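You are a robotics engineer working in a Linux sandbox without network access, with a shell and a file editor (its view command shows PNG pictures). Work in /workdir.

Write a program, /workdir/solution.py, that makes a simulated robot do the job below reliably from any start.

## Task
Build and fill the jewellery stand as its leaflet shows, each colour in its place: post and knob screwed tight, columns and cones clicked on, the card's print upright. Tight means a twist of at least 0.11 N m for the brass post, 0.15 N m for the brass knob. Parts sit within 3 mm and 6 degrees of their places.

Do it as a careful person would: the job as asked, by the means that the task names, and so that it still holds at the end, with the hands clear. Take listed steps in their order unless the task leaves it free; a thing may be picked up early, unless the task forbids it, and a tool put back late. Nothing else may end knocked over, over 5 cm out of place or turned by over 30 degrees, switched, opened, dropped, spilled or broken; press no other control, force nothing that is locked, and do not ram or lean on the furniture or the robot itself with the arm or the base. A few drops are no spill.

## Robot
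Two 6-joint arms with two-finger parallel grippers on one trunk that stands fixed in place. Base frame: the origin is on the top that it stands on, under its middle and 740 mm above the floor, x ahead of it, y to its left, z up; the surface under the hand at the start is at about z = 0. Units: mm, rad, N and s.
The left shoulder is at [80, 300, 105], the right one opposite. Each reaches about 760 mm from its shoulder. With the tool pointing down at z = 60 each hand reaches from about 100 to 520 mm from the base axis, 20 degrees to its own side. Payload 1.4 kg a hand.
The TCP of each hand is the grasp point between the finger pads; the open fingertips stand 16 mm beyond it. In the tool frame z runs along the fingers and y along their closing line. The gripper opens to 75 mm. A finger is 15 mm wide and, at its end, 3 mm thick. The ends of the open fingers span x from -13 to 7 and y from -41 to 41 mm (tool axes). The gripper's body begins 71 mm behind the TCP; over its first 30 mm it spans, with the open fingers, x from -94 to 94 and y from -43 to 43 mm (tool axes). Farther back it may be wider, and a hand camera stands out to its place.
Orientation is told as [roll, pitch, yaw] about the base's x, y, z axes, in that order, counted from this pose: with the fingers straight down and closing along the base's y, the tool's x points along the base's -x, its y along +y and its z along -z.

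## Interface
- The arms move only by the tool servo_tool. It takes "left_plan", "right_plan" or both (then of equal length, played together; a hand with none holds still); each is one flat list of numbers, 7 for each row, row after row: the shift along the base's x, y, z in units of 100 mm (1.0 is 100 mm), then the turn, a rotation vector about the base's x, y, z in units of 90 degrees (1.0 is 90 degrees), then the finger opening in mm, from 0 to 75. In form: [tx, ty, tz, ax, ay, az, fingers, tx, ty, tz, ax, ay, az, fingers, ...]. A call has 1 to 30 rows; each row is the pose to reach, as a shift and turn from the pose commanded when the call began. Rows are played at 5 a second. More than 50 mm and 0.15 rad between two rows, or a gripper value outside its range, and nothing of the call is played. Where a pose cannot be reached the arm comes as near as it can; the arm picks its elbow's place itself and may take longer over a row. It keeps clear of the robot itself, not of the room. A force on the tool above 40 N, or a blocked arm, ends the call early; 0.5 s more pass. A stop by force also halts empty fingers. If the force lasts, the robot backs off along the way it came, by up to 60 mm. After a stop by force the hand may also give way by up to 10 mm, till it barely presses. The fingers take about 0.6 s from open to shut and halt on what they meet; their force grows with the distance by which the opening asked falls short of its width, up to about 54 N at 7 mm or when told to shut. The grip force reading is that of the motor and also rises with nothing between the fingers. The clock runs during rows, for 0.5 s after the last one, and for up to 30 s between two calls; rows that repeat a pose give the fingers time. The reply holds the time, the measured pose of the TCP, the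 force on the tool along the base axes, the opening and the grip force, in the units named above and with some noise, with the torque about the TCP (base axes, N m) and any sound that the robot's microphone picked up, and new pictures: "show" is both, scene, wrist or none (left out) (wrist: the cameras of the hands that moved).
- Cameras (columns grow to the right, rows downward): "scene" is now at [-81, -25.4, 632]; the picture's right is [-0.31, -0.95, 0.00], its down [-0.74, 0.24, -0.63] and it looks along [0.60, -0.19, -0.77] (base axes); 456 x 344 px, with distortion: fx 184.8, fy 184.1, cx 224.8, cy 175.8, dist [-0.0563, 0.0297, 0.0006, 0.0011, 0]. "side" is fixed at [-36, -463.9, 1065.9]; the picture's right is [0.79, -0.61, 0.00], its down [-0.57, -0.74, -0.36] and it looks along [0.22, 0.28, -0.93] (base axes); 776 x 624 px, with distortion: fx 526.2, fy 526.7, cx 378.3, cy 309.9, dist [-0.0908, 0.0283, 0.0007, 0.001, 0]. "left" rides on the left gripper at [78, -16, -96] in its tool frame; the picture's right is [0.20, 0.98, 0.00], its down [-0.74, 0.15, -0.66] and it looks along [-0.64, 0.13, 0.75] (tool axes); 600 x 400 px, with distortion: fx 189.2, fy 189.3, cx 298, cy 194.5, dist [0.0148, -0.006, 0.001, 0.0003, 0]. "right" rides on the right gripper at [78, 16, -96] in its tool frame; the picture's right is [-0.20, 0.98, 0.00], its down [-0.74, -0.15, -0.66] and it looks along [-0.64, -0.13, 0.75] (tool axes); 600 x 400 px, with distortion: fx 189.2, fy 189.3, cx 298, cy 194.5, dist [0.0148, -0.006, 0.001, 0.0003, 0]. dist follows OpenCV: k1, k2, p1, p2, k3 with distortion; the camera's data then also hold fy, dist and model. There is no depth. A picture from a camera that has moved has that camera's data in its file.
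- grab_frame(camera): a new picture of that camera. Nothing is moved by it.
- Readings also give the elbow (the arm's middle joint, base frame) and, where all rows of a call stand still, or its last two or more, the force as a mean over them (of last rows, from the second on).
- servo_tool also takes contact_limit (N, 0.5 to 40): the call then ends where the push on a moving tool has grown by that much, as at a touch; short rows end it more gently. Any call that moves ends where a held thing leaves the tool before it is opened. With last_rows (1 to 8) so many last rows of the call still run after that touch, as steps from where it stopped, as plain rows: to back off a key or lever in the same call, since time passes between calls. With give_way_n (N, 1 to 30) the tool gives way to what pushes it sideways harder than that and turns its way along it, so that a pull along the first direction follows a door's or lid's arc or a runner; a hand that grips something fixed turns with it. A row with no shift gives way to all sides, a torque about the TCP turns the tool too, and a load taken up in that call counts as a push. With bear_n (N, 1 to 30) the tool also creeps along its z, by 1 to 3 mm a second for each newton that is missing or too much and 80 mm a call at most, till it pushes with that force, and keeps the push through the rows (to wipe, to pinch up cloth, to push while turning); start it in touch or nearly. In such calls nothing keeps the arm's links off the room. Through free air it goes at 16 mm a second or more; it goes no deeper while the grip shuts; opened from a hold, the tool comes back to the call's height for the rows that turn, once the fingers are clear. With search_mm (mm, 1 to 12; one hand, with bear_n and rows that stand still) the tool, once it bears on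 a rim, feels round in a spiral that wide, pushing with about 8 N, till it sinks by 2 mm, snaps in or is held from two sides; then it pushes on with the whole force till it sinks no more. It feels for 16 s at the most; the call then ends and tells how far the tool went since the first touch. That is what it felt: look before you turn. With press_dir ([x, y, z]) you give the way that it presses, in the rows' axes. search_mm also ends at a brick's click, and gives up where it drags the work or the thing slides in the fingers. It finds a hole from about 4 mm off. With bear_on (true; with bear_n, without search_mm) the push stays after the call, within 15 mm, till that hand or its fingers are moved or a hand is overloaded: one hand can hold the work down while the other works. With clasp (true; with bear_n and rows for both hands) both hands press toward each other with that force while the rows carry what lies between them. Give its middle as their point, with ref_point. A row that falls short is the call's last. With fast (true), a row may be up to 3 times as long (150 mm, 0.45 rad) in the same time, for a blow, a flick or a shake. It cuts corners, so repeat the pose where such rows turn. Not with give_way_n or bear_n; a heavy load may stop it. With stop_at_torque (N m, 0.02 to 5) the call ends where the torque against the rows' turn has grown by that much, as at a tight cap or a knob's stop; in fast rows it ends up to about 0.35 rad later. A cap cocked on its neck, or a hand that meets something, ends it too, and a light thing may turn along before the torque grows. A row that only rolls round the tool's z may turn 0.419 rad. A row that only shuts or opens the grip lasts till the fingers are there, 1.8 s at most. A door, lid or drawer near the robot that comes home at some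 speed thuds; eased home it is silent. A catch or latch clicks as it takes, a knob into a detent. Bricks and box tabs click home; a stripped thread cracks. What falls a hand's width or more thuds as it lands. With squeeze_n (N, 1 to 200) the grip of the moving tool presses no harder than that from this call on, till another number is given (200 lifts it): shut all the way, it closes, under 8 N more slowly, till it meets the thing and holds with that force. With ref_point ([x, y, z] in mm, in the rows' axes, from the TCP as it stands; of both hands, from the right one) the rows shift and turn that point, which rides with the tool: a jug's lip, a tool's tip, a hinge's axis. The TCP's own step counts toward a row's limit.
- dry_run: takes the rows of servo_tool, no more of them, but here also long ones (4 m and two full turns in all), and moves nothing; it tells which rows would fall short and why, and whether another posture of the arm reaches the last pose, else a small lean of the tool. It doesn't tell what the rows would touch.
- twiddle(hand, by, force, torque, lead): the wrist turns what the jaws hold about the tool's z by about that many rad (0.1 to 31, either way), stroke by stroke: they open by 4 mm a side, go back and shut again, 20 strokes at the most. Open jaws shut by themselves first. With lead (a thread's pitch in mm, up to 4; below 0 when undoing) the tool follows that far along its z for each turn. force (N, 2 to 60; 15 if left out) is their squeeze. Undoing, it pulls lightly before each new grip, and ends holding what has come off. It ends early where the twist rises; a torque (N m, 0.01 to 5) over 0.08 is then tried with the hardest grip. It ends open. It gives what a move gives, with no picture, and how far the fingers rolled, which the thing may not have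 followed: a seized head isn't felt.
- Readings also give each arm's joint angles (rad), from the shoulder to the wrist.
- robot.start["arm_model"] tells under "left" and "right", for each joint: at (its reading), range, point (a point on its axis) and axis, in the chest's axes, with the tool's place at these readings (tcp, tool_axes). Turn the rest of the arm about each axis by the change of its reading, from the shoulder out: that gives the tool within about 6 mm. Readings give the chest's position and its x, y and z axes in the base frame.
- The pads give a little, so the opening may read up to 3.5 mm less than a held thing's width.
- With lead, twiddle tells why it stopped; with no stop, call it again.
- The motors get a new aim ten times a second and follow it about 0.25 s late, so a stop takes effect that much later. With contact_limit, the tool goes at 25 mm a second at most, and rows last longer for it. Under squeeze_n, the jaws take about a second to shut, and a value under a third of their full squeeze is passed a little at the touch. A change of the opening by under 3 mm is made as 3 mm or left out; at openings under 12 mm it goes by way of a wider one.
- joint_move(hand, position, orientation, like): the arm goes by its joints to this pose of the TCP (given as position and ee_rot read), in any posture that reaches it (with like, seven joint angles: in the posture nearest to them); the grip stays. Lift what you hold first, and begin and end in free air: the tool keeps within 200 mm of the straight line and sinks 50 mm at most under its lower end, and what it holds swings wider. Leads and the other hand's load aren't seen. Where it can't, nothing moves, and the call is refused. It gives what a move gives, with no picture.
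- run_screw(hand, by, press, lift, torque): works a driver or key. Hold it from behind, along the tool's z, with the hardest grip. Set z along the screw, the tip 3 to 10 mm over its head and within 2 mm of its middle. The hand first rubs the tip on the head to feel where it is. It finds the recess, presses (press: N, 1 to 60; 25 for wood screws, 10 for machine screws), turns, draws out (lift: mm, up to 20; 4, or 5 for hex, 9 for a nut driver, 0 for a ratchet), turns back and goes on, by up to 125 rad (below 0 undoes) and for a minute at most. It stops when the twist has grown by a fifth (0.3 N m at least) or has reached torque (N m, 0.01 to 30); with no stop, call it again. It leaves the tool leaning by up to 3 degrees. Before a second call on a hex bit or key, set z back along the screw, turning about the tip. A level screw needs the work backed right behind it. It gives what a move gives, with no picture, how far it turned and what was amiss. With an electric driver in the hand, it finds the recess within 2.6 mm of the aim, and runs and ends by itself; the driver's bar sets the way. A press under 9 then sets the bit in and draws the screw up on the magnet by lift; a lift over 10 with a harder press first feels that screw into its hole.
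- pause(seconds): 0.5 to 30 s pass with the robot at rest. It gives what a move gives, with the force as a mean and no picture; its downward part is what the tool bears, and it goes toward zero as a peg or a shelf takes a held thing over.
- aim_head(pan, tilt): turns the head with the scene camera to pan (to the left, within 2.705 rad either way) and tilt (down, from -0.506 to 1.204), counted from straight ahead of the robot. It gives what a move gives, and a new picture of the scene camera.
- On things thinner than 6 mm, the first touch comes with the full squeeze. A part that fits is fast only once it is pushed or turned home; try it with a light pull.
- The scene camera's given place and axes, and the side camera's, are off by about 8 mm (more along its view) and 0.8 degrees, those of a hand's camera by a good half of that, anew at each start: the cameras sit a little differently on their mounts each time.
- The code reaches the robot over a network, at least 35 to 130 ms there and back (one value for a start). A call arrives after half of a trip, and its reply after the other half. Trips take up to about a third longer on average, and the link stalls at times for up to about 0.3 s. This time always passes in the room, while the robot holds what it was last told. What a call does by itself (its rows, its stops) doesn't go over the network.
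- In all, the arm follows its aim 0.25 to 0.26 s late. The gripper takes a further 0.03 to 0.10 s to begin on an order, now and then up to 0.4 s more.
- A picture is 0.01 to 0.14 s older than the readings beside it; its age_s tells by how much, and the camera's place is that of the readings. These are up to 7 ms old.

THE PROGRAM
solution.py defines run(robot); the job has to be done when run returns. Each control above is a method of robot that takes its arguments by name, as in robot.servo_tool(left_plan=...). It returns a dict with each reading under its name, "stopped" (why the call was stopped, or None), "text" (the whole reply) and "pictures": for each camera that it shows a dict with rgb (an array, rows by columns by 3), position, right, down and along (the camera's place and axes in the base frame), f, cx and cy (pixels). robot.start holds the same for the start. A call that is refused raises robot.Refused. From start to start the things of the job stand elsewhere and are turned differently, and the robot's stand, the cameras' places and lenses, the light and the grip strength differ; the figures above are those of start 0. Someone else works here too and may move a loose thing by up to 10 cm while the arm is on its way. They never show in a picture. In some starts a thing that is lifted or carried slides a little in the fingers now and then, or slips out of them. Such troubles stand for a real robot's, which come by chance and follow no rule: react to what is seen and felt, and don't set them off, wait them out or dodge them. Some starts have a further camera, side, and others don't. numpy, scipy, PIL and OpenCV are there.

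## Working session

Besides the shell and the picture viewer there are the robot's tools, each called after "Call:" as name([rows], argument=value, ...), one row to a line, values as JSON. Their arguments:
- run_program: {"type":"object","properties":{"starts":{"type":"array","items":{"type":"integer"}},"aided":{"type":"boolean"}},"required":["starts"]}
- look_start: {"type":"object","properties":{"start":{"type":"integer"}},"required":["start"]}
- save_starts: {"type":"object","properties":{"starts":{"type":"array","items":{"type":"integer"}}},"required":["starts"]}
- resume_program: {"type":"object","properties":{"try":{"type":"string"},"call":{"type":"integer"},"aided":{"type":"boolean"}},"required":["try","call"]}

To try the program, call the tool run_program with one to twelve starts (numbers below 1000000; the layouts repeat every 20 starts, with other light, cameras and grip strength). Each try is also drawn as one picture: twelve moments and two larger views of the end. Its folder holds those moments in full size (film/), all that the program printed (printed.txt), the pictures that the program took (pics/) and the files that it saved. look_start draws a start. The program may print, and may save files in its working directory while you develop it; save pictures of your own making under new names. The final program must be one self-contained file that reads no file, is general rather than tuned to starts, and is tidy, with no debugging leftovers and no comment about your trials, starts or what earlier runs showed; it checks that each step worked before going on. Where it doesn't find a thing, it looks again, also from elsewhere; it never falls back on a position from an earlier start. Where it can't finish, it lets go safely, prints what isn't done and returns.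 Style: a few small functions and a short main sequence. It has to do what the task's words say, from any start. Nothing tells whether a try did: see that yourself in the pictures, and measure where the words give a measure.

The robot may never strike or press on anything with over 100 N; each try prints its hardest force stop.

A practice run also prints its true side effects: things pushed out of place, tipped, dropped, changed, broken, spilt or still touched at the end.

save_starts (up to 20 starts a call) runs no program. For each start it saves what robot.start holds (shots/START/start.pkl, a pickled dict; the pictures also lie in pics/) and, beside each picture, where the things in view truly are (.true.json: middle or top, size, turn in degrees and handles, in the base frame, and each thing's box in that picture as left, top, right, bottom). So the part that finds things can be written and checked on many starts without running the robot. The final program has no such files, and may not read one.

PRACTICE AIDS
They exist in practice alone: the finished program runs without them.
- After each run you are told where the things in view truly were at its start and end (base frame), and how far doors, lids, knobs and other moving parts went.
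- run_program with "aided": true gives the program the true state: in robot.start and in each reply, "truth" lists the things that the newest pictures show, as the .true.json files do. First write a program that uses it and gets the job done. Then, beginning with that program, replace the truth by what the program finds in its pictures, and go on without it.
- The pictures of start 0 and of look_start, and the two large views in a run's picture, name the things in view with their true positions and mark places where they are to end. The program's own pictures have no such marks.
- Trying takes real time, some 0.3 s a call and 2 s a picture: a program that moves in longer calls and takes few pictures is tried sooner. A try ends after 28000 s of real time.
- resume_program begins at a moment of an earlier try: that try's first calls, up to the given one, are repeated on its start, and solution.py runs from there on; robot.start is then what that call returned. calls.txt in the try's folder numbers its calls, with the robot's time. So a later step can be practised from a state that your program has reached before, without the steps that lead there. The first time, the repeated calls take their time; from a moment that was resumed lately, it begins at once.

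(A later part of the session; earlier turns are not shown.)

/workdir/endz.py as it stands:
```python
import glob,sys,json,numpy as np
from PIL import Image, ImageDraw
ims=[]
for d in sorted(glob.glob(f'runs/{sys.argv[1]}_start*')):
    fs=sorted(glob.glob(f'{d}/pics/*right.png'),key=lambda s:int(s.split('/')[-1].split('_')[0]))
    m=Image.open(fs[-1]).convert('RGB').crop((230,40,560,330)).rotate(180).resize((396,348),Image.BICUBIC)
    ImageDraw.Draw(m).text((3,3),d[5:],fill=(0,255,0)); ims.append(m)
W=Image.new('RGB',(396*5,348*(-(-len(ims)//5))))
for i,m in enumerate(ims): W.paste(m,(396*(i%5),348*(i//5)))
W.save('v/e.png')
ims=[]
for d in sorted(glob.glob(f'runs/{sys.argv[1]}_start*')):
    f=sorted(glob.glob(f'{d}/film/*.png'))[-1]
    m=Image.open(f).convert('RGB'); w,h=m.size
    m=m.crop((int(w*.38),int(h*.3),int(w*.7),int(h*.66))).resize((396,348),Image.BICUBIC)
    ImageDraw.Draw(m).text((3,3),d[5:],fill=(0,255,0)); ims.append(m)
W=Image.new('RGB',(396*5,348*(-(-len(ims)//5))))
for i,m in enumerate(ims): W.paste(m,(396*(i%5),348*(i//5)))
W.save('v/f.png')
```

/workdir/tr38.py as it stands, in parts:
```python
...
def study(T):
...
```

```bash
cd /workdir; python3 endz.py 043; python3 cardz.py 043; cat cardz.py; cat tr38.py
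```

```text
import glob,sys,json,numpy as np
from PIL import Image, ImageDraw
ims=[]
for d in sorted(sum((glob.glob(f'runs/{r}_start*') for r in sys.argv[1:]),[])):
    fs=sorted(glob.glob(f'{d}/pics/*right.png'),key=lambda s:int(s.split('/')[-1].split('_')[0]))
    if len(fs)<50: continue
    m=Image.open(fs[-1]).convert('RGB').crop((250,70,380,190)).rotate(180).resize((390,360),Image.BICUBIC)
    ImageDraw.Draw(m).text((3,3),d[5:],fill=(0,255,0)); ims.append(m)
W=Image.new('RGB',(390*5,360*(-(-len(ims)//5))))
for i,m in enumerate(ims): W.paste(m,(390*(i%5),360*(i//5)))
W.save('v/m.png')
import numpy as np
# base x y yaw | red yellow green blue white purple | dish | card | colL colR | cones (index,x,y)...
T={
160:((284,-228,-83),[(305,-126),(306,-124),(305,-124),(331,-322),(333,-322),(331,-321)],(323,-223),(243,-329),(306,-124),(332,-322),[(221,-125),(235,-234)]),
161:((306,-234,-99),[(355,-141),(356,-140),(356,-142),(325,-337),(322,-337),(323,-336)],(345,-241),(236,-319),(357,-141),(324,-338),[(275,-117),(257,-226)]),
162:((328,-236,-73),[(331,-131),(333,-131),(331,-132),(389,-321),(391,-322),(389,-320)],(366,-225),(303,-344),(332,-131),(390,-322),[(248,-146),(264,-198)]),
163:((329,-228,-88),[(361,-125),(362,-125),(360,-126),(368,-326),(366,-326),(367,-325)],(369,-227),(278,-324),(361,-126),(367,-326),[(276,-119),(278,-174)]),
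164:((330,-241,-80),[(347,-138),(348,-138),(347,-138),(381,-333),(382,-333),(380,-332)],(369,-235),(292,-344),(348,-137),(382,-334),[(281,-250),(272,-196)]),
165:((311,-228,-74),[(317,-123),(318,-122),(316,-123),(372,-315),(371,-315),(370,-313)],(349,-218),(284,-334),(317,-122),(371,-315),[(233,-136),(248,-189)]),
166:((298,-234,-82),[(320,-132),(319,-131),(319,-132),(344,-328),(345,-328),(345,-326)],(337,-229),(256,-335),(319,-130),(346,-328),[(241,-186),(233,-132)]),
167:((317,-242,-92),[(356,-145),(357,-145),(356,-143),(347,-343),(348,-342),(348,-342)],(357,-244),(258,-334),(357,-143),(348,-343),[(270,-185),(272,-130)]),
168:((301,-236,-85),[(327,-134),(327,-134),(326,-133),(344,-332),(345,-334),(345,-332)],(341,-233),(254,-334),(327,-133),(344,-332),[(251,-240),(242,-130)]),
169:((299,-235,-82),[(319,-131),(317,-131),(320,-130),(348,-328),(349,-329),(347,-328)],(338,-230),(259,-337),(319,-131),(348,-329),[(234,-134),(250,-242)]),
170:((296,-236,-86),[(324,-136),(325,-135),(324,-134),(336,-333),(337,-335),(337,-333)],(335,-234),(248,-335),(324,-134),(337,-334),[(246,-240),(242,-185)]),
171:((333,-231,-92),[(371,-133),(371,-132),(372,-133),(365,-331),(366,-333),(366,-331)],(373,-233),(276,-324),(371,-132),(365,-332),[(287,-119),(285,-174)]),
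172:((295,-244,-98),[(343,-149),(344,-150),(345,-151),(316,-348),(318,-349),(316,-348)],(334,-250),(227,-329),(344,-150),(315,-348),[(246,-237),(254,-182)]),
173:((259,-238,-81),[(279,-135),(279,-133),(277,-134),(308,-330),(308,-331),(308,-331)],(299,-232),(219,-339),(279,-133),(309,-331),[(193,-136),(201,-191)]),
174:((302,-236,-88),[(333,-135),(334,-135),(333,-136),(340,-335),(339,-335),(339,-334)],(342,-235),(250,-331),(334,-135),(340,-335),[(250,-182),(249,-127)]),
175:((292,-240,-82),[(311,-136),(311,-136),(312,-136),(339,-332),(341,-333),(340,-333)],(331,-234),(252,-341),(312,-136),(341,-334),[(226,-138),(235,-193)]),
176:((309,-233,-78),[(323,-129),(323,-129),(323,-129),(361,-325),(364,-324),(365,-323)],(348,-226),(275,-337),(323,-128),(364,-324),[(260,-244),(249,-190)]),
177:((264,-248,-95),[(307,-153),(307,-151),(307,-152),(290,-350),(291,-349),(290,-350)],(304,-252),(202,-338),(307,-152),(291,-351),[(219,-190),(223,-135)]),
178:((324,-242,-81),[(342,-138),(342,-138),(344,-139),(373,-336),(374,-335),(373,-335)],(363,-236),(284,-344),(343,-138),(374,-335),[(258,-141),(266,-195)]),
179:((286,-233,-108),[(351,-149),(350,-149),(350,-149),(289,-339),(289,-339),(289,-339)],(324,-246),(205,-306),(350,-149),(289,-339),[(239,-218),(256,-165)]),
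}
def study(T):
  rng=np.random.default_rng(0); names='red yellow green blue white purple'.split(); allo=[]
  for k,(b,bang,dish,card,cl,cr,cones) in T.items():
    N=400000
    x=b[0]+rng.uniform(-.5,.5,N); y=b[1]+rng.uniform(-.5,.5,N); a=np.radians(b[2]+rng.uniform(-.5,.5,N))
    P=lambda u,v:np.stack([x+u*np.cos(a)-v*np.sin(a),y+u*np.sin(a)+v*np.cos(a)],1)
    ok=np.ones(N,bool)
    for p,q in [(P(-100,35),cl),(P(100,35),cr)]+[(min((P(u,-50) for u in(-110,-55,0)),key=lambda p:np.linalg.norm(p[0]-c)),c) for c in cones]:
        ok&=(np.abs(p-q)<=0.55).all(1)
    n=ok.sum(); out=[]; row=[]
    for i,q in enumerate(bang):
        c=P(-100 if i<3 else 100,35)[ok]; d=np.array(q)+rng.uniform(-.5,.5,(n,2))-c
        r=np.linalg.norm(d,axis=1); out.append(f"{r.mean():.1f}"+(f"({(r>3).mean():.2f})" if (r>3).any() else ""))
        A=a[ok].mean(); m=d.mean(0); row.append([m[0]*np.cos(A)+m[1]*np.sin(A),-m[0]*np.sin(A)+m[1]*np.cos(A)])
    allo.append(row)
    cd=np.linalg.norm(P(95,-55)[ok].mean(0)-card); dd=np.linalg.norm(P(0,40)[ok].mean(0)-dish)
    print(k,n,out,f"card {cd:.1f} dish {dd:.1f}")
  allo=np.array(allo); print(names); print('mean',allo.mean(0).round(2).tolist()); print('sd',allo.std(0).round(2).tolist())
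if __name__=='__main__': study(T)
```

View /workdir/v/m.png

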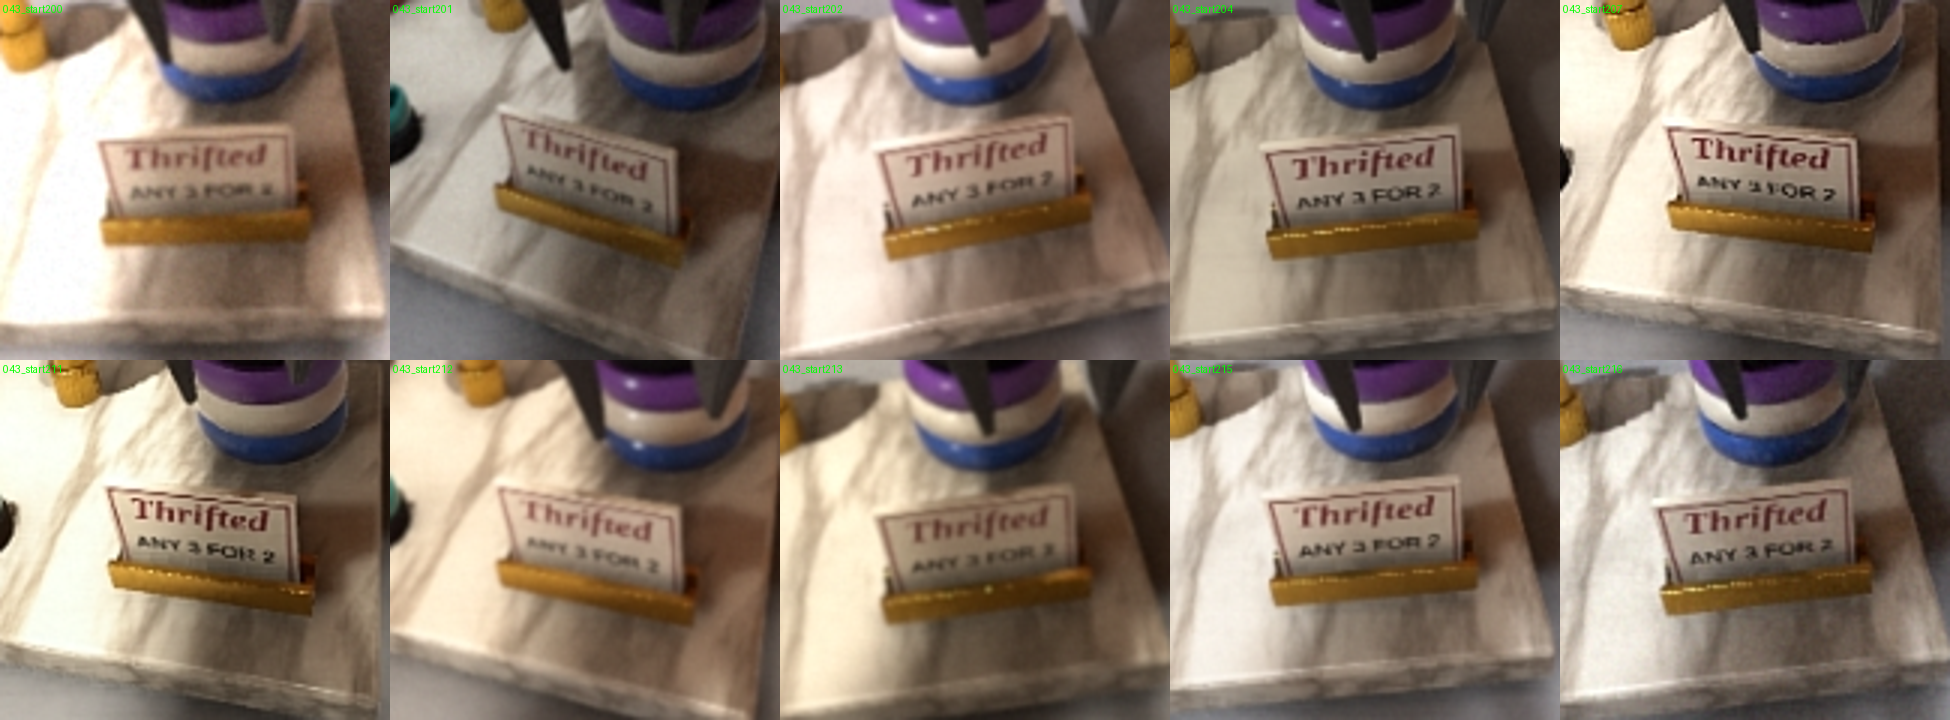

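View /workdir/v/e.png

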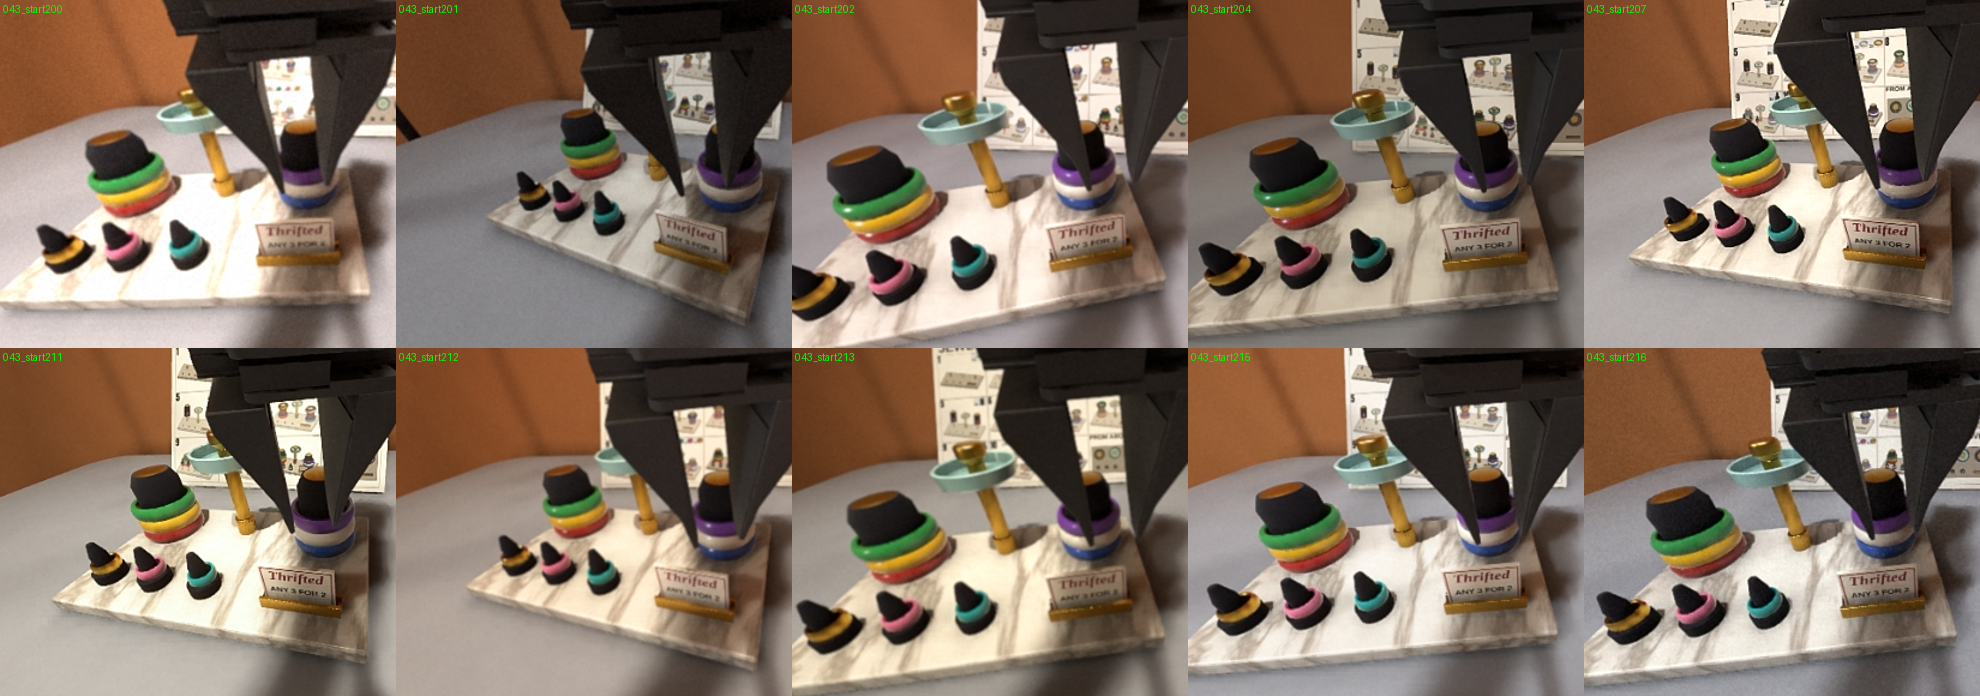

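```bash
cd /workdir && cat > tr43.py <<'E'
from tr38 import study
T={
216:((309,-233,-78),[(323,-127),(323,-129),(323,-129),(363,-324),(365,-324),(365,-324)],(348,-226),(275,-337),(323,-128),(364,-324),[(260,-244),(249,-190)]),
200:((284,-228,-83),[(305,-123),(305,-124),(306,-124),(332,-321),(332,-322),(332,-322)],(324,-223),(242,-329),(306,-124),(332,-322),[(235,-234),(228,-179)]),
202:((328,-236,-73),[(333,-129),(332,-131),(333,-129),(390,-321),(390,-321),(392,-322)],(366,-225),(303,-343),(332,-130),(391,-322),[(248,-146),(264,-198)]),
204:((330,-241,-80),[(348,-136),(348,-136),(347,-138),(381,-333),(380,-333),(381,-334)],(370,-235),(292,-344),(348,-137),(382,-334),[(281,-250),(262,-141)]),
201:((306,-234,-99),[(356,-142),(358,-141),(357,-141),(325,-338),(323,-338),(326,-337)],(345,-241),(236,-319),(357,-141),(324,-338),[(275,-117),(257,-226)]),
215:((292,-239,-81),[(311,-136),(312,-134),(312,-135),(341,-333),(341,-332),(341,-334)],(332,-233),(252,-341),(311,-135),(341,-333),[(242,-247),(234,-193)]),
212:((295,-244,-98),[(345,-149),(345,-149),(344,-149),(316,-349),(316,-347),(316,-348)],(334,-250),(227,-330),(344,-150),(315,-348),[(246,-237),(254,-182)]),
211:((334,-231,-92),[(371,-131),(371,-133),(372,-131),(365,-332),(365,-332),(365,-331)],(373,-233),(276,-323),(372,-132),(365,-332),[(287,-120),(285,-175)]),
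207:((317,-242,-92),[(356,-143),(356,-145),(358,-143),(349,-343),(347,-342),(348,-343)],(358,-244),(259,-333),(357,-143),(348,-343),[(270,-185),(272,-130)]),
213:((259,-238,-81),[(279,-134),(280,-135),(279,-133),(309,-331),(309,-331),(309,-331)],(298,-232),(219,-340),(279,-133),(309,-331),[(193,-136),(201,-191)]),
}
study(T)
E
python3 tr43.py; cat endz.py
```

```text
216 35307 ['1.3', '0.9', '0.9', '1.1', '1.1', '1.1'] card 0.6 dish 1.0
200 8583 ['1.6', '1.3', '0.5', '1.4', '0.6', '0.6'] card 0.2 dish 0.5
202 19940 ['1.7', '0.7', '1.7', '1.1', '1.1', '1.3'] card 0.4 dish 0.5
204 20587 ['0.8', '0.8', '1.5', '1.2', '2.0', '0.9'] card 0.3 dish 0.7
201 22410 ['1.5', '1.1', '0.4', '0.8', '1.4', '2.2(0.00)'] card 0.5 dish 0.8
215 8517 ['0.9', '1.6', '1.0', '0.5', '1.1', '1.2'] card 0.7 dish 0.9
212 20512 ['1.4', '1.4', '1.2', '1.3', '1.3', '0.9'] card 0.1 dish 0.7
211 6796 ['1.6', '1.1', '1.4', '0.6', '0.6', '1.4'] card 1.5 dish 0.8
207 7471 ['0.7', '1.8', '1.5', '0.9', '1.6', '0.4'] card 1.5 dish 0.9
213 5790 ['0.7', '2.1', '0.7', '0.5', '0.5', '0.5'] card 0.2 dish 0.8
['red', 'yellow', 'green', 'blue', 'white', 'purple']
mean [[-0.44, -0.08], [0.22, 0.12], [-0.25, 0.25], [-0.33, 0.01], [-0.56, -0.32], [-0.15, 0.29]]
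sd [[0.9, 0.71], [0.99, 0.79], [0.77, 0.71], [0.56, 0.66], [0.48, 0.82], [0.74, 0.72]]
import glob,sys,json,numpy as np
from PIL import Image, ImageDraw
ims=[]
for d in sorted(glob.glob(f'runs/{sys.argv[1]}_start*')):
    fs=sorted(glob.glob(f'{d}/pics/*right.png'),key=lambda s:int(s.split('/')[-1].split('_')[0]))
    m=Image.open(fs[-1]).convert('RGB').crop((230,40,560,330)).rotate(180).resize((396,348),Image.BICUBIC)
    ImageDraw.Draw(m).text((3,3),d[5:],fill=(0,255,0)); ims.append(m)
W=Image.new('RGB',(396*5,348*(-(-len(ims)//5))))
for i,m in enumerate(ims): W.paste(m,(396*(i%5),348*(i//5)))
W.save('v/e.png')
ims=[]
for d in sorted(glob.glob(f'runs/{sys.argv[1]}_start*')):
    f=sorted(glob.glob(f'{d}/film/*.png'))[-1]
    m=Image.open(f).convert('RGB'); w,h=m.size
    m=m.crop((int(w*.38),int(h*.3),int(w*.7),int(h*.66))).resize((396,348),Image.BICUBIC)
    ImageDraw.Draw(m).text((3,3),d[5:],fill=(0,255,0)); ims.append(m)
W=Image.new('RGB',(396*5,348*(-(-len(ims)//5))))
for i,m in enumerate(ims): W.paste(m,(396*(i%5),348*(i//5)))
W.save('v/f.png')
```

```bash
cd /workdir; cmp solution.py final_043.py
```

```text
(no output)
```

Call:
run_program(starts=[203,205,206,208,209,210,214,217,218,219])

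```text
start 203: the program ran to its end; ended at 1690 s after 1044 calls; force stops 0; side effects: none; picture: runs/044_start203/film.png
truly, at the start (base frame, mm): marble base middle [329.0, -227.0, 19.0], turned -88.0 degrees; red bangle middle [444.0, 10.0, 8.0], turned 178.0 degrees; yellow bangle middle [166.0, -68.0, 8.0], turned 145.0 degrees; green bangle middle [356.0, 108.0, 8.0], turned -172.0 degrees; blue bangle middle [130.0, 104.0, 8.0], turned 153.0 degrees; white bangle middle [561.0, 68.0, 8.0], turned -172.0 degrees; purple bangle middle [325.0, 5.0, 8.0], turned 150.0 degrees; gold ring middle [315.0, 181.0, 5.0], turned -161.0 degrees; pink ring middle [353.0, 226.0, 5.0], turned -177.0 degrees; teal ring middle [232.0, 75.0, 5.0], turned 175.0 degrees; trinket dish middle [363.0, -514.0, 8.0], turned -180.0 degrees; price card middle [342.0, -629.0, 31.0], turned -107.0 degrees; bangle column middle [456.0, -467.0, 41.0], turned -92.0 degrees; bangle column middle [534.0, -518.0, 41.0], turned -55.0 degrees; ring cone middle [202.0, -375.0, 22.0], turned -76.0 degrees; ring cone middle [321.0, -412.0, 22.0], turned -93.0 degrees
truly, at the end (base frame, mm): marble base middle [329.0, -228.0, 19.0], turned -88.0 degrees; red bangle middle [360.0, -126.0, 26.0], turned 86.0 degrees; yellow bangle middle [361.0, -127.0, 42.0], turned 130.0 degrees; green bangle middle [361.0, -127.0, 58.0], turned 131.0 degrees; blue bangle middle [367.0, -327.0, 26.0], turned 50.0 degrees; white bangle middle [367.0, -327.0, 42.0], turned 87.0 degrees; purple bangle middle [367.0, -325.0, 58.0], turned 60.0 degrees; gold ring middle [276.0, -119.0, 35.0], turned 135.0 degrees; pink ring middle [276.0, -174.0, 35.0], turned 75.0 degrees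; teal ring middle [280.0, -230.0, 35.0], turned -158.0 degrees; trinket dish middle [369.0, -227.0, 116.0], turned -105.0 degrees; price card middle [277.0, -324.0, 41.0], turned -88.0 degrees; bangle column middle [361.0, -126.0, 59.0], turned -16.0 degrees; bangle column middle [367.0, -326.0, 59.0], turned 34.0 degrees; ring cone middle [277.0, -174.0, 40.0], turned 75.0 degrees; ring cone middle [276.0, -119.0, 40.0], turned 25.0 degrees
Setback at 899 s: the blue bangle is not on its place.
Setback at 955 s: the yellow bangle is not where it was.
Setback at 1120 s: the white bangle is not on its place.
Setback at 1313 s: the purple bangle is not on its place.

start 205: the program ran to its end; ended at 1555 s after 1020 calls; force stops 0; side effects: none; picture: runs/044_start205/film.png
truly, at the start (base frame, mm): marble base middle [311.0, -228.0, 19.0], turned -74.0 degrees; red bangle middle [464.0, 9.0, 8.0], turned -178.0 degrees; yellow bangle middle [106.0, -114.0, 8.0], turned 160.0 degrees; green bangle middle [347.0, 111.0, 8.0], turned 175.0 degrees; blue bangle middle [221.0, 7.0, 8.0], turned -145.0 degrees; white bangle middle [466.0, 122.0, 8.0], turned 174.0 degrees; purple bangle middle [346.0, 6.0, 8.0], turned -165.0 degrees; gold ring middle [283.0, 198.0, 5.0], turned 154.0 degrees; pink ring middle [244.0, 138.0, 5.0], turned -151.0 degrees; teal ring middle [179.0, 117.0, 5.0], turned 175.0 degrees; trinket dish middle [355.0, -535.0, 8.0], turned 141.0 degrees; price card middle [262.0, -669.0, 31.0], turned -96.0 degrees; bangle column middle [477.0, -446.0, 41.0], turned -114.0 degrees; bangle column middle [513.0, -529.0, 41.0], turned -69.0 degrees; ring cone middle [191.0, -436.0, 22.0], turned -60.0 degrees; ring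 cone middle [274.0, -440.0, 22.0], turned -87.0 degrees
truly, at the end (base frame, mm): marble base middle [311.0, -228.0, 19.0], turned -74.0 degrees; red bangle middle [317.0, -122.0, 26.0], turned 120.0 degrees; yellow bangle middle [318.0, -122.0, 42.0], turned 130.0 degrees; green bangle middle [318.0, -122.0, 58.0], turned 132.0 degrees; blue bangle middle [372.0, -315.0, 26.0], turned 140.0 degrees; white bangle middle [371.0, -314.0, 42.0], turned 41.0 degrees; purple bangle middle [372.0, -314.0, 58.0], turned 120.0 degrees; gold ring middle [234.0, -135.0, 35.0], turned 109.0 degrees; pink ring middle [249.0, -189.0, 35.0], turned 147.0 degrees; teal ring middle [263.0, -241.0, 35.0], turned 25.0 degrees; trinket dish middle [349.0, -218.0, 116.0], turned -159.0 degrees; price card middle [283.0, -334.0, 41.0], turned -75.0 degrees; bangle column middle [371.0, -315.0, 59.0], turned -113.0 degrees; bangle column middle [317.0, -122.0, 59.0], turned 36.0 degrees; ring cone middle [233.0, -136.0, 40.0], turned 90.0 degrees; ring cone middle [248.0, -189.0, 40.0], turned -11.0 degrees
Setback at 996 s: the white bangle is not on its place.

start 206: the program ran to its end; ended at 1507 s after 963 calls; force stops 0; side effects: none; picture: runs/044_start206/film.png
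truly, at the start (base frame, mm): marble base middle [297.0, -234.0, 19.0], turned -82.0 degrees; red bangle middle [439.0, -10.0, 8.0], turned 176.0 degrees; yellow bangle middle [117.0, -110.0, 8.0], turned -178.0 degrees; green bangle middle [225.0, -13.0, 8.0], turned -180.0 degrees; blue bangle middle [236.0, 102.0, 8.0], turned 175.0 degrees; white bangle middle [418.0, 102.0, 8.0], turned -148.0 degrees; purple bangle middle [319.0, -13.0, 8.0], turned 174.0 degrees; gold ring middle [322.0, 137.0, 5.0], turned -171.0 degrees; pink ring middle [447.0, 222.0, 5.0], turned 172.0 degrees; teal ring middle [149.0, 172.0, 5.0], turned 165.0 degrees; trinket dish middle [402.0, -510.0, 8.0], turned -173.0 degrees; price card middle [289.0, -632.0, 31.0], turned -98.0 degrees; bangle column middle [453.0, -336.0, 41.0], turned -68.0 degrees; bangle column middle [506.0, -543.0, 41.0], turned -108.0 degrees; ring cone middle [265.0, -482.0, 22.0], turned -110.0 degrees; ring cone middle [318.0, -435.0, 22.0], turned -64.0 degrees
truly, at the end (base frame, mm): marble base middle [298.0, -234.0, 19.0], turned -82.0 degrees; red bangle middle [319.0, -131.0, 26.0], turned -170.0 degrees; yellow bangle middle [318.0, -131.0, 42.0], turned 167.0 degrees; green bangle middle [320.0, -130.0, 58.0], turned -179.0 degrees; blue bangle middle [346.0, -330.0, 26.0], turned 71.0 degrees; white bangle middle [346.0, -328.0, 42.0], turned 47.0 degrees; purple bangle middle [347.0, -329.0, 58.0], turned 84.0 degrees; gold ring middle [234.0, -132.0, 35.0], turned 143.0 degrees; pink ring middle [241.0, -185.0, 35.0], turned 125.0 degrees; teal ring middle [250.0, -240.0, 35.0], turned 131.0 degrees; trinket dish middle [338.0, -229.0, 116.0], turned -143.0 degrees; price card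 middle [256.0, -336.0, 41.0], turned -83.0 degrees; bangle column middle [346.0, -328.0, 59.0], turned -68.0 degrees; bangle column middle [319.0, -130.0, 59.0], turned -139.0 degrees; ring cone middle [241.0, -186.0, 40.0], turned 25.0 degrees; ring cone middle [234.0, -132.0, 40.0], turned 41.0 degrees
Setback at 646 s: the column is not where it was.

start 208: the program ran to its end; ended at 1490 s after 969 calls; force stops 0; side effects: none; picture: runs/044_start208/film.png
truly, at the start (base frame, mm): marble base middle [301.0, -236.0, 19.0], turned -85.0 degrees; red bangle middle [460.0, -107.0, 8.0], turned -178.0 degrees; yellow bangle middle [175.0, 10.0, 8.0], turned 171.0 degrees; green bangle middle [351.0, 122.0, 8.0], turned -168.0 degrees; blue bangle middle [231.0, 104.0, 8.0], turned 177.0 degrees; white bangle middle [512.0, 29.0, 8.0], turned 174.0 degrees; purple bangle middle [312.0, 6.0, 8.0], turned 173.0 degrees; gold ring middle [432.0, 131.0, 5.0], turned -141.0 degrees; pink ring middle [344.0, 237.0, 5.0], turned -161.0 degrees; teal ring middle [227.0, 220.0, 5.0], turned -167.0 degrees; trinket dish middle [364.0, -531.0, 8.0], turned 173.0 degrees; price card middle [298.0, -638.0, 31.0], turned -105.0 degrees; bangle column middle [451.0, -464.0, 41.0], turned -79.0 degrees; bangle column middle [458.0, -576.0, 41.0], turned -81.0 degrees; ring cone middle [279.0, -486.0, 22.0], turned -118.0 degrees; ring cone middle [226.0, -472.0, 22.0], turned -101.0 degrees
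truly, at the end (base frame, mm): marble base middle [301.0, -236.0, 19.0], turned -85.0 degrees; red bangle middle [327.0, -134.0, 26.0], turned -118.0 degrees; yellow bangle middle [328.0, -133.0, 42.0], turned 156.0 degrees; green bangle middle [327.0, -133.0, 58.0], turned 135.0 degrees; blue bangle middle [344.0, -333.0, 26.0], turned 72.0 degrees; white bangle middle [345.0, -332.0, 42.0], turned 42.0 degrees; purple bangle middle [344.0, -331.0, 58.0], turned 84.0 degrees; gold ring middle [241.0, -130.0, 35.0], turned 160.0 degrees; pink ring middle [248.0, -185.0, 35.0], turned 154.0 degrees; teal ring middle [253.0, -240.0, 35.0], turned 146.0 degrees; trinket dish middle [340.0, -233.0, 116.0], turned -153.0 degrees; price card middle [254.0, -336.0, 41.0], turned -85.0 degrees; bangle column middle [327.0, -133.0, 59.0], turned -4.0 degrees; bangle column middle [344.0, -333.0, 59.0], turned 38.0 degrees; ring cone middle [251.0, -240.0, 40.0], turned 15.0 degrees; ring cone middle [246.0, -185.0, 40.0], turned 5.0 degrees
Setback at 288 s: the dish is not where it was.

start 209: the program ran to its end; ended at 1748 s after 1389 calls; force stops 0; side effects: none; picture: runs/044_start209/film.png
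truly, at the start (base frame, mm): marble base middle [299.0, -235.0, 19.0], turned -82.0 degrees; red bangle middle [445.0, -1.0, 8.0], turned -171.0 degrees; yellow bangle middle [230.0, 4.0, 8.0], turned -174.0 degrees; green bangle middle [351.0, 97.0, 8.0], turned 177.0 degrees; blue bangle middle [254.0, 124.0, 8.0], turned -174.0 degrees; white bangle middle [543.0, 86.0, 8.0], turned -167.0 degrees; purple bangle middle [346.0, -11.0, 8.0], turned 173.0 degrees; gold ring middle [425.0, 196.0, 5.0], turned 176.0 degrees; pink ring middle [331.0, 224.0, 5.0], turned 160.0 degrees; teal ring middle [129.0, 104.0, 5.0], turned 160.0 degrees; trinket dish middle [247.0, -544.0, 8.0], turned 159.0 degrees; price card middle [289.0, -665.0, 31.0], turned -121.0 degrees; bangle column middle [440.0, -453.0, 41.0], turned -103.0 degrees; bangle column middle [498.0, -527.0, 41.0], turned -94.0 degrees; ring cone middle [124.0, -391.0, 22.0], turned -101.0 degrees; ring cone middle [256.0, -450.0, 22.0], turned -76.0 degrees
truly, at the end (base frame, mm): marble base middle [299.0, -235.0, 19.0], turned -82.0 degrees; red bangle middle [320.0, -131.0, 26.0], turned -96.0 degrees; yellow bangle middle [320.0, -130.0, 42.0], turned -174.0 degrees; green bangle middle [318.0, -132.0, 58.0], turned 120.0 degrees; blue bangle middle [348.0, -328.0, 26.0], turned 48.0 degrees; white bangle middle [349.0, -329.0, 42.0], turned 46.0 degrees; purple bangle middle [347.0, -329.0, 58.0], turned 98.0 degrees; gold ring middle [236.0, -133.0, 35.0], turned 111.0 degrees; pink ring middle [244.0, -188.0, 35.0], turned 115.0 degrees; teal ring middle [252.0, -243.0, 35.0], turned 175.0 degrees; trinket dish middle [338.0, -230.0, 116.0], turned -131.0 degrees; price card middle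 [259.0, -337.0, 41.0], turned -82.0 degrees; bangle column middle [349.0, -329.0, 59.0], turned -103.0 degrees; bangle column middle [320.0, -131.0, 59.0], turned -154.0 degrees; ring cone middle [234.0, -134.0, 40.0], turned -52.0 degrees; ring cone middle [250.0, -242.0, 40.0], turned 58.0 degrees
Setback at 1228 s: the purple bangle is not on its place.

start 210: the program ran to its end; ended at 1688 s after 1342 calls; force stops 0; side effects: none; picture: runs/044_start210/film.png
truly, at the start (base frame, mm): marble base middle [296.0, -236.0, 19.0], turned -86.0 degrees; red bangle middle [450.0, -35.0, 8.0], turned -176.0 degrees; yellow bangle middle [129.0, -128.0, 8.0], turned -171.0 degrees; green bangle middle [339.0, 106.0, 8.0], turned -171.0 degrees; blue bangle middle [180.0, 87.0, 8.0], turned 157.0 degrees; white bangle middle [505.0, 83.0, 8.0], turned 178.0 degrees; purple bangle middle [287.0, -26.0, 8.0], turned -173.0 degrees; gold ring middle [388.0, 232.0, 5.0], turned 176.0 degrees; pink ring middle [422.0, 92.0, 5.0], turned 157.0 degrees; teal ring middle [182.0, 193.0, 5.0], turned -169.0 degrees; trinket dish middle [215.0, -522.0, 8.0], turned -175.0 degrees; price card middle [208.0, -640.0, 31.0], turned -80.0 degrees; bangle column middle [439.0, -426.0, 41.0], turned -88.0 degrees; bangle column middle [491.0, -517.0, 41.0], turned -80.0 degrees; ring cone middle [116.0, -368.0, 22.0], turned -126.0 degrees; ring cone middle [291.0, -456.0, 22.0], turned -81.0 degrees
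truly, at the end (base frame, mm): marble base middle [296.0, -236.0, 19.0], turned -86.0 degrees; red bangle middle [324.0, -134.0, 26.0], turned -100.0 degrees; yellow bangle middle [325.0, -134.0, 42.0], turned -156.0 degrees; green bangle middle [324.0, -135.0, 58.0], turned 131.0 degrees; blue bangle middle [338.0, -334.0, 26.0], turned 52.0 degrees; white bangle middle [336.0, -334.0, 42.0], turned 70.0 degrees; purple bangle middle [337.0, -334.0, 58.0], turned 97.0 degrees; gold ring middle [240.0, -129.0, 35.0], turned 95.0 degrees; pink ring middle [242.0, -185.0, 35.0], turned 66.0 degrees; teal ring middle [247.0, -239.0, 35.0], turned 145.0 degrees; trinket dish middle [336.0, -234.0, 116.0], turned -99.0 degrees; price card middle [247.0, -334.0, 41.0], turned -87.0 degrees; bangle column middle [324.0, -134.0, 59.0], turned 3.0 degrees; bangle column middle [337.0, -334.0, 59.0], turned 24.0 degrees; ring cone middle [246.0, -240.0, 40.0], turned -120.0 degrees; ring cone middle [242.0, -185.0, 40.0], turned 38.0 degrees
Setback at 902 s: the white bangle is not where it was.
Setback at 928 s: the fingers do not get down beside the white bangle.
Setback at 935 s: the white bangle is not where it was.

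start 214: the program ran to its end; ended at 1704 s after 1146 calls; force stops 0; side effects: none; picture: runs/044_start214/film.png
truly, at the start (base frame, mm): marble base middle [302.0, -236.0, 19.0], turned -88.0 degrees; red bangle middle [464.0, -4.0, 8.0], turned 179.0 degrees; yellow bangle middle [191.0, -17.0, 8.0], turned -159.0 degrees; green bangle middle [352.0, 95.0, 8.0], turned -170.0 degrees; blue bangle middle [132.0, 103.0, 8.0], turned 163.0 degrees; white bangle middle [467.0, 138.0, 8.0], turned 156.0 degrees; purple bangle middle [341.0, -23.0, 8.0], turned 167.0 degrees; gold ring middle [206.0, 130.0, 5.0], turned -160.0 degrees; pink ring middle [326.0, 192.0, 5.0], turned 158.0 degrees; teal ring middle [255.0, 194.0, 5.0], turned 165.0 degrees; trinket dish middle [376.0, -543.0, 8.0], turned 173.0 degrees; price card middle [211.0, -629.0, 31.0], turned -110.0 degrees; bangle column middle [448.0, -422.0, 41.0], turned -66.0 degrees; bangle column middle [476.0, -561.0, 41.0], turned -80.0 degrees; ring cone middle [135.0, -336.0, 22.0], turned -105.0 degrees; ring cone middle [199.0, -425.0, 22.0], turned -99.0 degrees
truly, at the end (base frame, mm): marble base middle [302.0, -236.0, 19.0], turned -88.0 degrees; red bangle middle [335.0, -135.0, 26.0], turned -166.0 degrees; yellow bangle middle [334.0, -135.0, 42.0], turned -174.0 degrees; green bangle middle [334.0, -135.0, 58.0], turned 147.0 degrees; blue bangle middle [341.0, -336.0, 26.0], turned 59.0 degrees; white bangle middle [339.0, -334.0, 42.0], turned -6.0 degrees; purple bangle middle [339.0, -334.0, 58.0], turned 77.0 degrees; gold ring middle [249.0, -128.0, 35.0], turned 137.0 degrees; pink ring middle [251.0, -182.0, 35.0], turned 36.0 degrees; teal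 ring middle [254.0, -237.0, 35.0], turned 118.0 degrees; trinket dish middle [342.0, -235.0, 116.0], turned -157.0 degrees; price card middle [250.0, -332.0, 41.0], turned -88.0 degrees; bangle column middle [334.0, -135.0, 59.0], turned -10.0 degrees; bangle column middle [340.0, -335.0, 59.0], turned 25.0 degrees; ring cone middle [251.0, -182.0, 40.0], turned 78.0 degrees; ring cone middle [249.0, -127.0, 40.0], turned 21.0 degrees
Setback at 968 s: stopped in row 8 (right hand): the held thing left the tool; the commanded pose is now the measured one.

start 217: the program ran to its end; ended at 1678 s after 1076 calls; force stops 0; side effects: none; picture: runs/044_start217/film.png
truly, at the start (base frame, mm): marble base middle [264.0, -248.0, 19.0], turned -95.0 degrees; red bangle middle [447.0, -59.0, 8.0], turned 165.0 degrees; yellow bangle middle [169.0, -6.0, 8.0], turned -156.0 degrees; green bangle middle [339.0, 123.0, 8.0], turned 173.0 degrees; blue bangle middle [225.0, 116.0, 8.0], turned -174.0 degrees; white bangle middle [494.0, 123.0, 8.0], turned 171.0 degrees; purple bangle middle [341.0, -19.0, 8.0], turned 158.0 degrees; gold ring middle [290.0, 233.0, 5.0], turned -164.0 degrees; pink ring middle [409.0, 217.0, 5.0], turned 179.0 degrees; teal ring middle [155.0, 114.0, 5.0], turned -147.0 degrees; trinket dish middle [305.0, -525.0, 8.0], turned -156.0 degrees; price card middle [236.0, -662.0, 31.0], turned -69.0 degrees; bangle column middle [456.0, -391.0, 41.0], turned -121.0 degrees; bangle column middle [422.0, -518.0, 41.0], turned -69.0 degrees; ring cone middle [254.0, -442.0, 22.0], turned -97.0 degrees; ring cone middle [329.0, -438.0, 22.0], turned -90.0 degrees
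truly, at the end (base frame, mm): marble base middle [264.0, -248.0, 19.0], turned -95.0 degrees; red bangle middle [306.0, -152.0, 26.0], turned -150.0 degrees; yellow bangle middle [307.0, -151.0, 42.0], turned -170.0 degrees; green bangle middle [306.0, -153.0, 58.0], turned 115.0 degrees; blue bangle middle [292.0, -350.0, 26.0], turned 89.0 degrees; white bangle middle [291.0, -350.0, 42.0], turned 23.0 degrees; purple bangle middle [291.0, -351.0, 58.0], turned 69.0 degrees; gold ring middle [225.0, -134.0, 35.0], turned 121.0 degrees; pink ring middle [219.0, -189.0, 35.0], turned 68.0 degrees; teal ring middle [216.0, -243.0, 35.0], turned -132.0 degrees; trinket dish middle [303.0, -252.0, 116.0], turned -96.0 degrees; price card middle [202.0, -339.0, 41.0], turned -95.0 degrees; bangle column middle [307.0, -152.0, 59.0], turned -61.0 degrees; bangle column middle [291.0, -351.0, 59.0], turned -68.0 degrees; ring cone middle [223.0, -135.0, 40.0], turned 8.0 degrees; ring cone middle [219.0, -190.0, 40.0], turned 104.0 degrees
Setback at 1171 s: the green bangle is not on its place.

start 218: the program ran to its end; ended at 1857 s after 1211 calls; force stops 0; side effects: none; picture: runs/044_start218/film.png
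truly, at the start (base frame, mm): marble base middle [324.0, -242.0, 19.0], turned -81.0 degrees; red bangle middle [453.0, -12.0, 8.0], turned 177.0 degrees; yellow bangle middle [135.0, 0.0, 8.0], turned 151.0 degrees; green bangle middle [336.0, 126.0, 8.0], turned -176.0 degrees; blue bangle middle [158.0, 127.0, 8.0], turned -172.0 degrees; white bangle middle [504.0, 111.0, 8.0], turned -147.0 degrees; purple bangle middle [256.0, 16.0, 8.0], turned 163.0 degrees; gold ring middle [353.0, 234.0, 5.0], turned 171.0 degrees; pink ring middle [406.0, 153.0, 5.0], turned -165.0 degrees; teal ring middle [188.0, 226.0, 5.0], turned -167.0 degrees; trinket dish middle [248.0, -549.0, 8.0], turned -178.0 degrees; price card middle [400.0, -656.0, 31.0], turned -81.0 degrees; bangle column middle [491.0, -465.0, 41.0], turned -94.0 degrees; bangle column middle [456.0, -537.0, 41.0], turned -83.0 degrees; ring cone middle [178.0, -329.0, 22.0], turned -86.0 degrees; ring cone middle [216.0, -440.0, 22.0], turned -110.0 degrees
truly, at the end (base frame, mm): marble base middle [324.0, -242.0, 19.0], turned -81.0 degrees; red bangle middle [342.0, -139.0, 26.0], turned -123.0 degrees; yellow bangle middle [344.0, -139.0, 42.0], turned 138.0 degrees; green bangle middle [343.0, -139.0, 58.0], turned 126.0 degrees; blue bangle middle [374.0, -335.0, 26.0], turned 84.0 degrees; white bangle middle [373.0, -335.0, 42.0], turned 50.0 degrees; purple bangle middle [374.0, -334.0, 58.0], turned 73.0 degrees; gold ring middle [259.0, -142.0, 35.0], turned 112.0 degrees; pink ring middle [267.0, -196.0, 35.0], turned 150.0 degrees; teal ring middle [275.0, -249.0, 35.0], turned 39.0 degrees; trinket dish middle [363.0, -237.0, 116.0], turned -118.0 degrees; price card middle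 [284.0, -343.0, 41.0], turned -81.0 degrees; bangle column middle [374.0, -335.0, 59.0], turned 11.0 degrees; bangle column middle [343.0, -138.0, 59.0], turned 51.0 degrees; ring cone middle [258.0, -141.0, 40.0], turned 48.0 degrees; ring cone middle [266.0, -195.0, 40.0], turned 40.0 degrees
Setback at 938 s: the yellow bangle is not on its place.
Setback at 994 s: the yellow bangle is not on its place.
Setback at 1346 s: the purple bangle is not to be found.

start 219: the program ran to its end; ended at 1795 s after 1179 calls; force stops 0; side effects: none; picture: runs/044_start219/film.png
truly, at the start (base frame, mm): marble base middle [286.0, -233.0, 19.0], turned -108.0 degrees; red bangle middle [449.0, 5.0, 8.0], turned -177.0 degrees; yellow bangle middle [207.0, 8.0, 8.0], turned -162.0 degrees; green bangle middle [355.0, 92.0, 8.0], turned 168.0 degrees; blue bangle middle [200.0, 117.0, 8.0], turned 173.0 degrees; white bangle middle [499.0, 98.0, 8.0], turned 178.0 degrees; purple bangle middle [341.0, -6.0, 8.0], turned -172.0 degrees; gold ring middle [429.0, 158.0, 5.0], turned 170.0 degrees; pink ring middle [369.0, 233.0, 5.0], turned -176.0 degrees; teal ring middle [220.0, 199.0, 5.0], turned 148.0 degrees; trinket dish middle [384.0, -519.0, 8.0], turned 177.0 degrees; price card middle [300.0, -659.0, 31.0], turned -82.0 degrees; bangle column middle [457.0, -410.0, 41.0], turned -95.0 degrees; bangle column middle [484.0, -530.0, 41.0], turned -72.0 degrees; ring cone middle [277.0, -481.0, 22.0], turned -96.0 degrees; ring cone middle [326.0, -435.0, 22.0], turned -95.0 degrees
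truly, at the end (base frame, mm): marble base middle [286.0, -233.0, 19.0], turned -108.0 degrees; red bangle middle [351.0, -148.0, 26.0], turned -146.0 degrees; yellow bangle middle [352.0, -148.0, 42.0], turned 154.0 degrees; green bangle middle [351.0, -148.0, 58.0], turned 96.0 degrees; blue bangle middle [287.0, -340.0, 26.0], turned 159.0 degrees; white bangle middle [290.0, -340.0, 42.0], turned 29.0 degrees; purple bangle middle [288.0, -339.0, 58.0], turned 84.0 degrees; gold ring middle [273.0, -113.0, 35.0], turned 81.0 degrees; pink ring middle [257.0, -164.0, 35.0], turned 104.0 degrees; teal ring middle [239.0, -217.0, 35.0], turned 85.0 degrees; trinket dish middle [325.0, -245.0, 116.0], turned -140.0 degrees; price card middle [204.0, -307.0, 41.0], turned 72.0 degrees; bangle column middle [350.0, -149.0, 59.0], turned -49.0 degrees; bangle column middle [289.0, -339.0, 59.0], turned 18.0 degrees; ring cone middle [239.0, -218.0, 40.0], turned 9.0 degrees; ring cone middle [256.0, -165.0, 40.0], turned -6.0 degrees
Setback at 299 s: the dish is not where it was.
Setback at 798 s: the red bangle is not on its place.
Setback at 876 s: the blue bangle is not on its place.
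Setback at 1112 s: the white bangle is not on its place.
Setback at 1175 s: the white bangle is not on its place.
```

```bash
cd /workdir; python3 endz.py 044; python3 cardz.py 044; cat > tr44.py <<'E'
from tr38 import study
T={
203:((329,-228,-88),[(360,-126),(361,-127),(361,-127),(367,-327),(367,-327),(367,-325)],(369,-227),(277,-324),(361,-126),(367,-326),[(277,-174),(276,-119)]),
205:((311,-228,-74),[(317,-122),(318,-122),(318,-122),(372,-315),(371,-314),(372,-314)],(349,-218),(283,-334),(317,-122),(371,-315),[(233,-136),(248,-189)]),
206:((298,-234,-82),[(319,-131),(318,-131),(320,-130),(346,-330),(346,-328),(347,-329)],(338,-229),(256,-336),(319,-130),(346,-328),[(241,-186),(234,-132)]),
208:((301,-236,-85),[(327,-134),(328,-133),(327,-133),(344,-333),(345,-332),(344,-331)],(340,-233),(254,-336),(327,-133),(344,-333),[(251,-240),(246,-185)]),
209:((299,-235,-82),[(320,-131),(320,-130),(318,-132),(348,-328),(349,-329),(347,-329)],(338,-230),(259,-337),(320,-131),(349,-329),[(234,-134),(250,-242)]),
210:((296,-236,-86),[(324,-134),(325,-134),(324,-135),(338,-334),(336,-334),(337,-334)],(336,-234),(247,-334),(324,-134),(337,-334),[(246,-240),(242,-185)]),
214:((302,-236,-88),[(335,-135),(334,-135),(334,-135),(341,-336),(339,-334),(339,-334)],(342,-235),(250,-332),(334,-135),(340,-335),[(251,-182),(249,-127)]),
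217:((264,-248,-95),[(306,-152),(307,-151),(306,-153),(292,-350),(291,-350),(291,-351)],(303,-252),(202,-339),(307,-152),(291,-351),[(223,-135),(219,-190)]),
218:((324,-242,-81),[(342,-139),(344,-139),(343,-139),(374,-335),(373,-335),(374,-334)],(363,-237),(284,-343),(343,-138),(374,-335),[(258,-141),(266,-195)]),
219:((286,-233,-108),[(351,-148),(352,-148),(351,-148),(287,-340),(290,-340),(288,-339)],(325,-245),(204,-307),(350,-149),(289,-339),[(239,-218),(256,-165)]),
}
study(T)
E
python3 tr44.py; ls runs/044_start214 | head; grep -c . runs/044_start214/calls.txt; grep -il "thud\|crack" runs/04[34]_start*/calls.txt; head -c 600 runs/044_start214/calls.txt
```

```text
203 3392 ['1.1', '0.6', '0.6', '0.7', '0.7', '1.5'] card 0.2 dish 0.7
205 10253 ['0.6', '0.9', '0.9', '0.7', '1.0', '1.2'] card 0.6 dish 0.7
206 22337 ['1.0', '1.5', '0.8', '1.7', '0.6', '1.1'] card 0.6 dish 0.6
208 24335 ['0.8', '0.9', '0.6', '0.6', '1.3', '1.7'] card 0.8 dish 0.7
209 1999 ['0.6', '1.3', '1.8', '1.2', '0.6', '1.6'] card 0.2 dish 1.2
210 23655 ['0.5', '1.1', '0.9', '0.9', '1.3', '0.5'] card 0.8 dish 0.5
214 26339 ['0.8', '0.5', '0.5', '1.6', '1.4', '1.4'] card 0.3 dish 0.4
217 9350 ['1.2', '0.7', '1.8', '1.4', '1.0', '0.4'] card 0.5 dish 1.1
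218 31574 ['1.9', '1.6', '1.4', '0.5', '1.1', '1.4'] card 1.2 dish 1.4
219 13778 ['1.0', '1.8', '1.0', '2.1(0.00)', '1.6', '0.9'] card 0.9 dish 0.8
['red', 'yellow', 'green', 'blue', 'white', 'purple']
mean [[0.12, -0.27], [-0.06, 0.33], [0.34, -0.17], [0.35, 0.08], [-0.27, -0.08], [-0.48, -0.17]]
sd [[0.61, 0.66], [0.76, 0.74], [0.7, 0.73], [0.91, 0.71], [0.55, 0.83], [0.77, 0.72]]
calls.txt
film
film.png
pics
printed.txt
solution.py
1146
1 1.4 s servo_tool
2 2.8 s servo_tool
3 3.9 s aim_head
4 6.2 s dry_run
5 7.6 s servo_tool
6 8.4 s joint_move
7 8.4 s dry_run
8 11.2 s servo_tool
9 11.3 s dry_run
10 13.7 s servo_tool
11 13.8 s dry_run
12 15.6 s servo_tool
13 15.6 s dry_run
14 18.8 s servo_tool
15 18.9 s dry_run
16 22.1 s servo_tool
17 22.1 s dry_run
18 24.1 s servo_tool
19 24.2 s dry_run
20 28.2 s servo_tool
21 28.3 s dry_run
22 30.1 s servo_tool
23 30.1 s dry_run
24 32.1 s servo_tool
25 32.2 s dry_run
26 35.4 s servo_tool
27 65.4 s dry_run
28 69.4 s servo_tool
29 70.2 s joint_move
30 70.3 s dry_run
31 72.9 s servo_tool
32 73.
```

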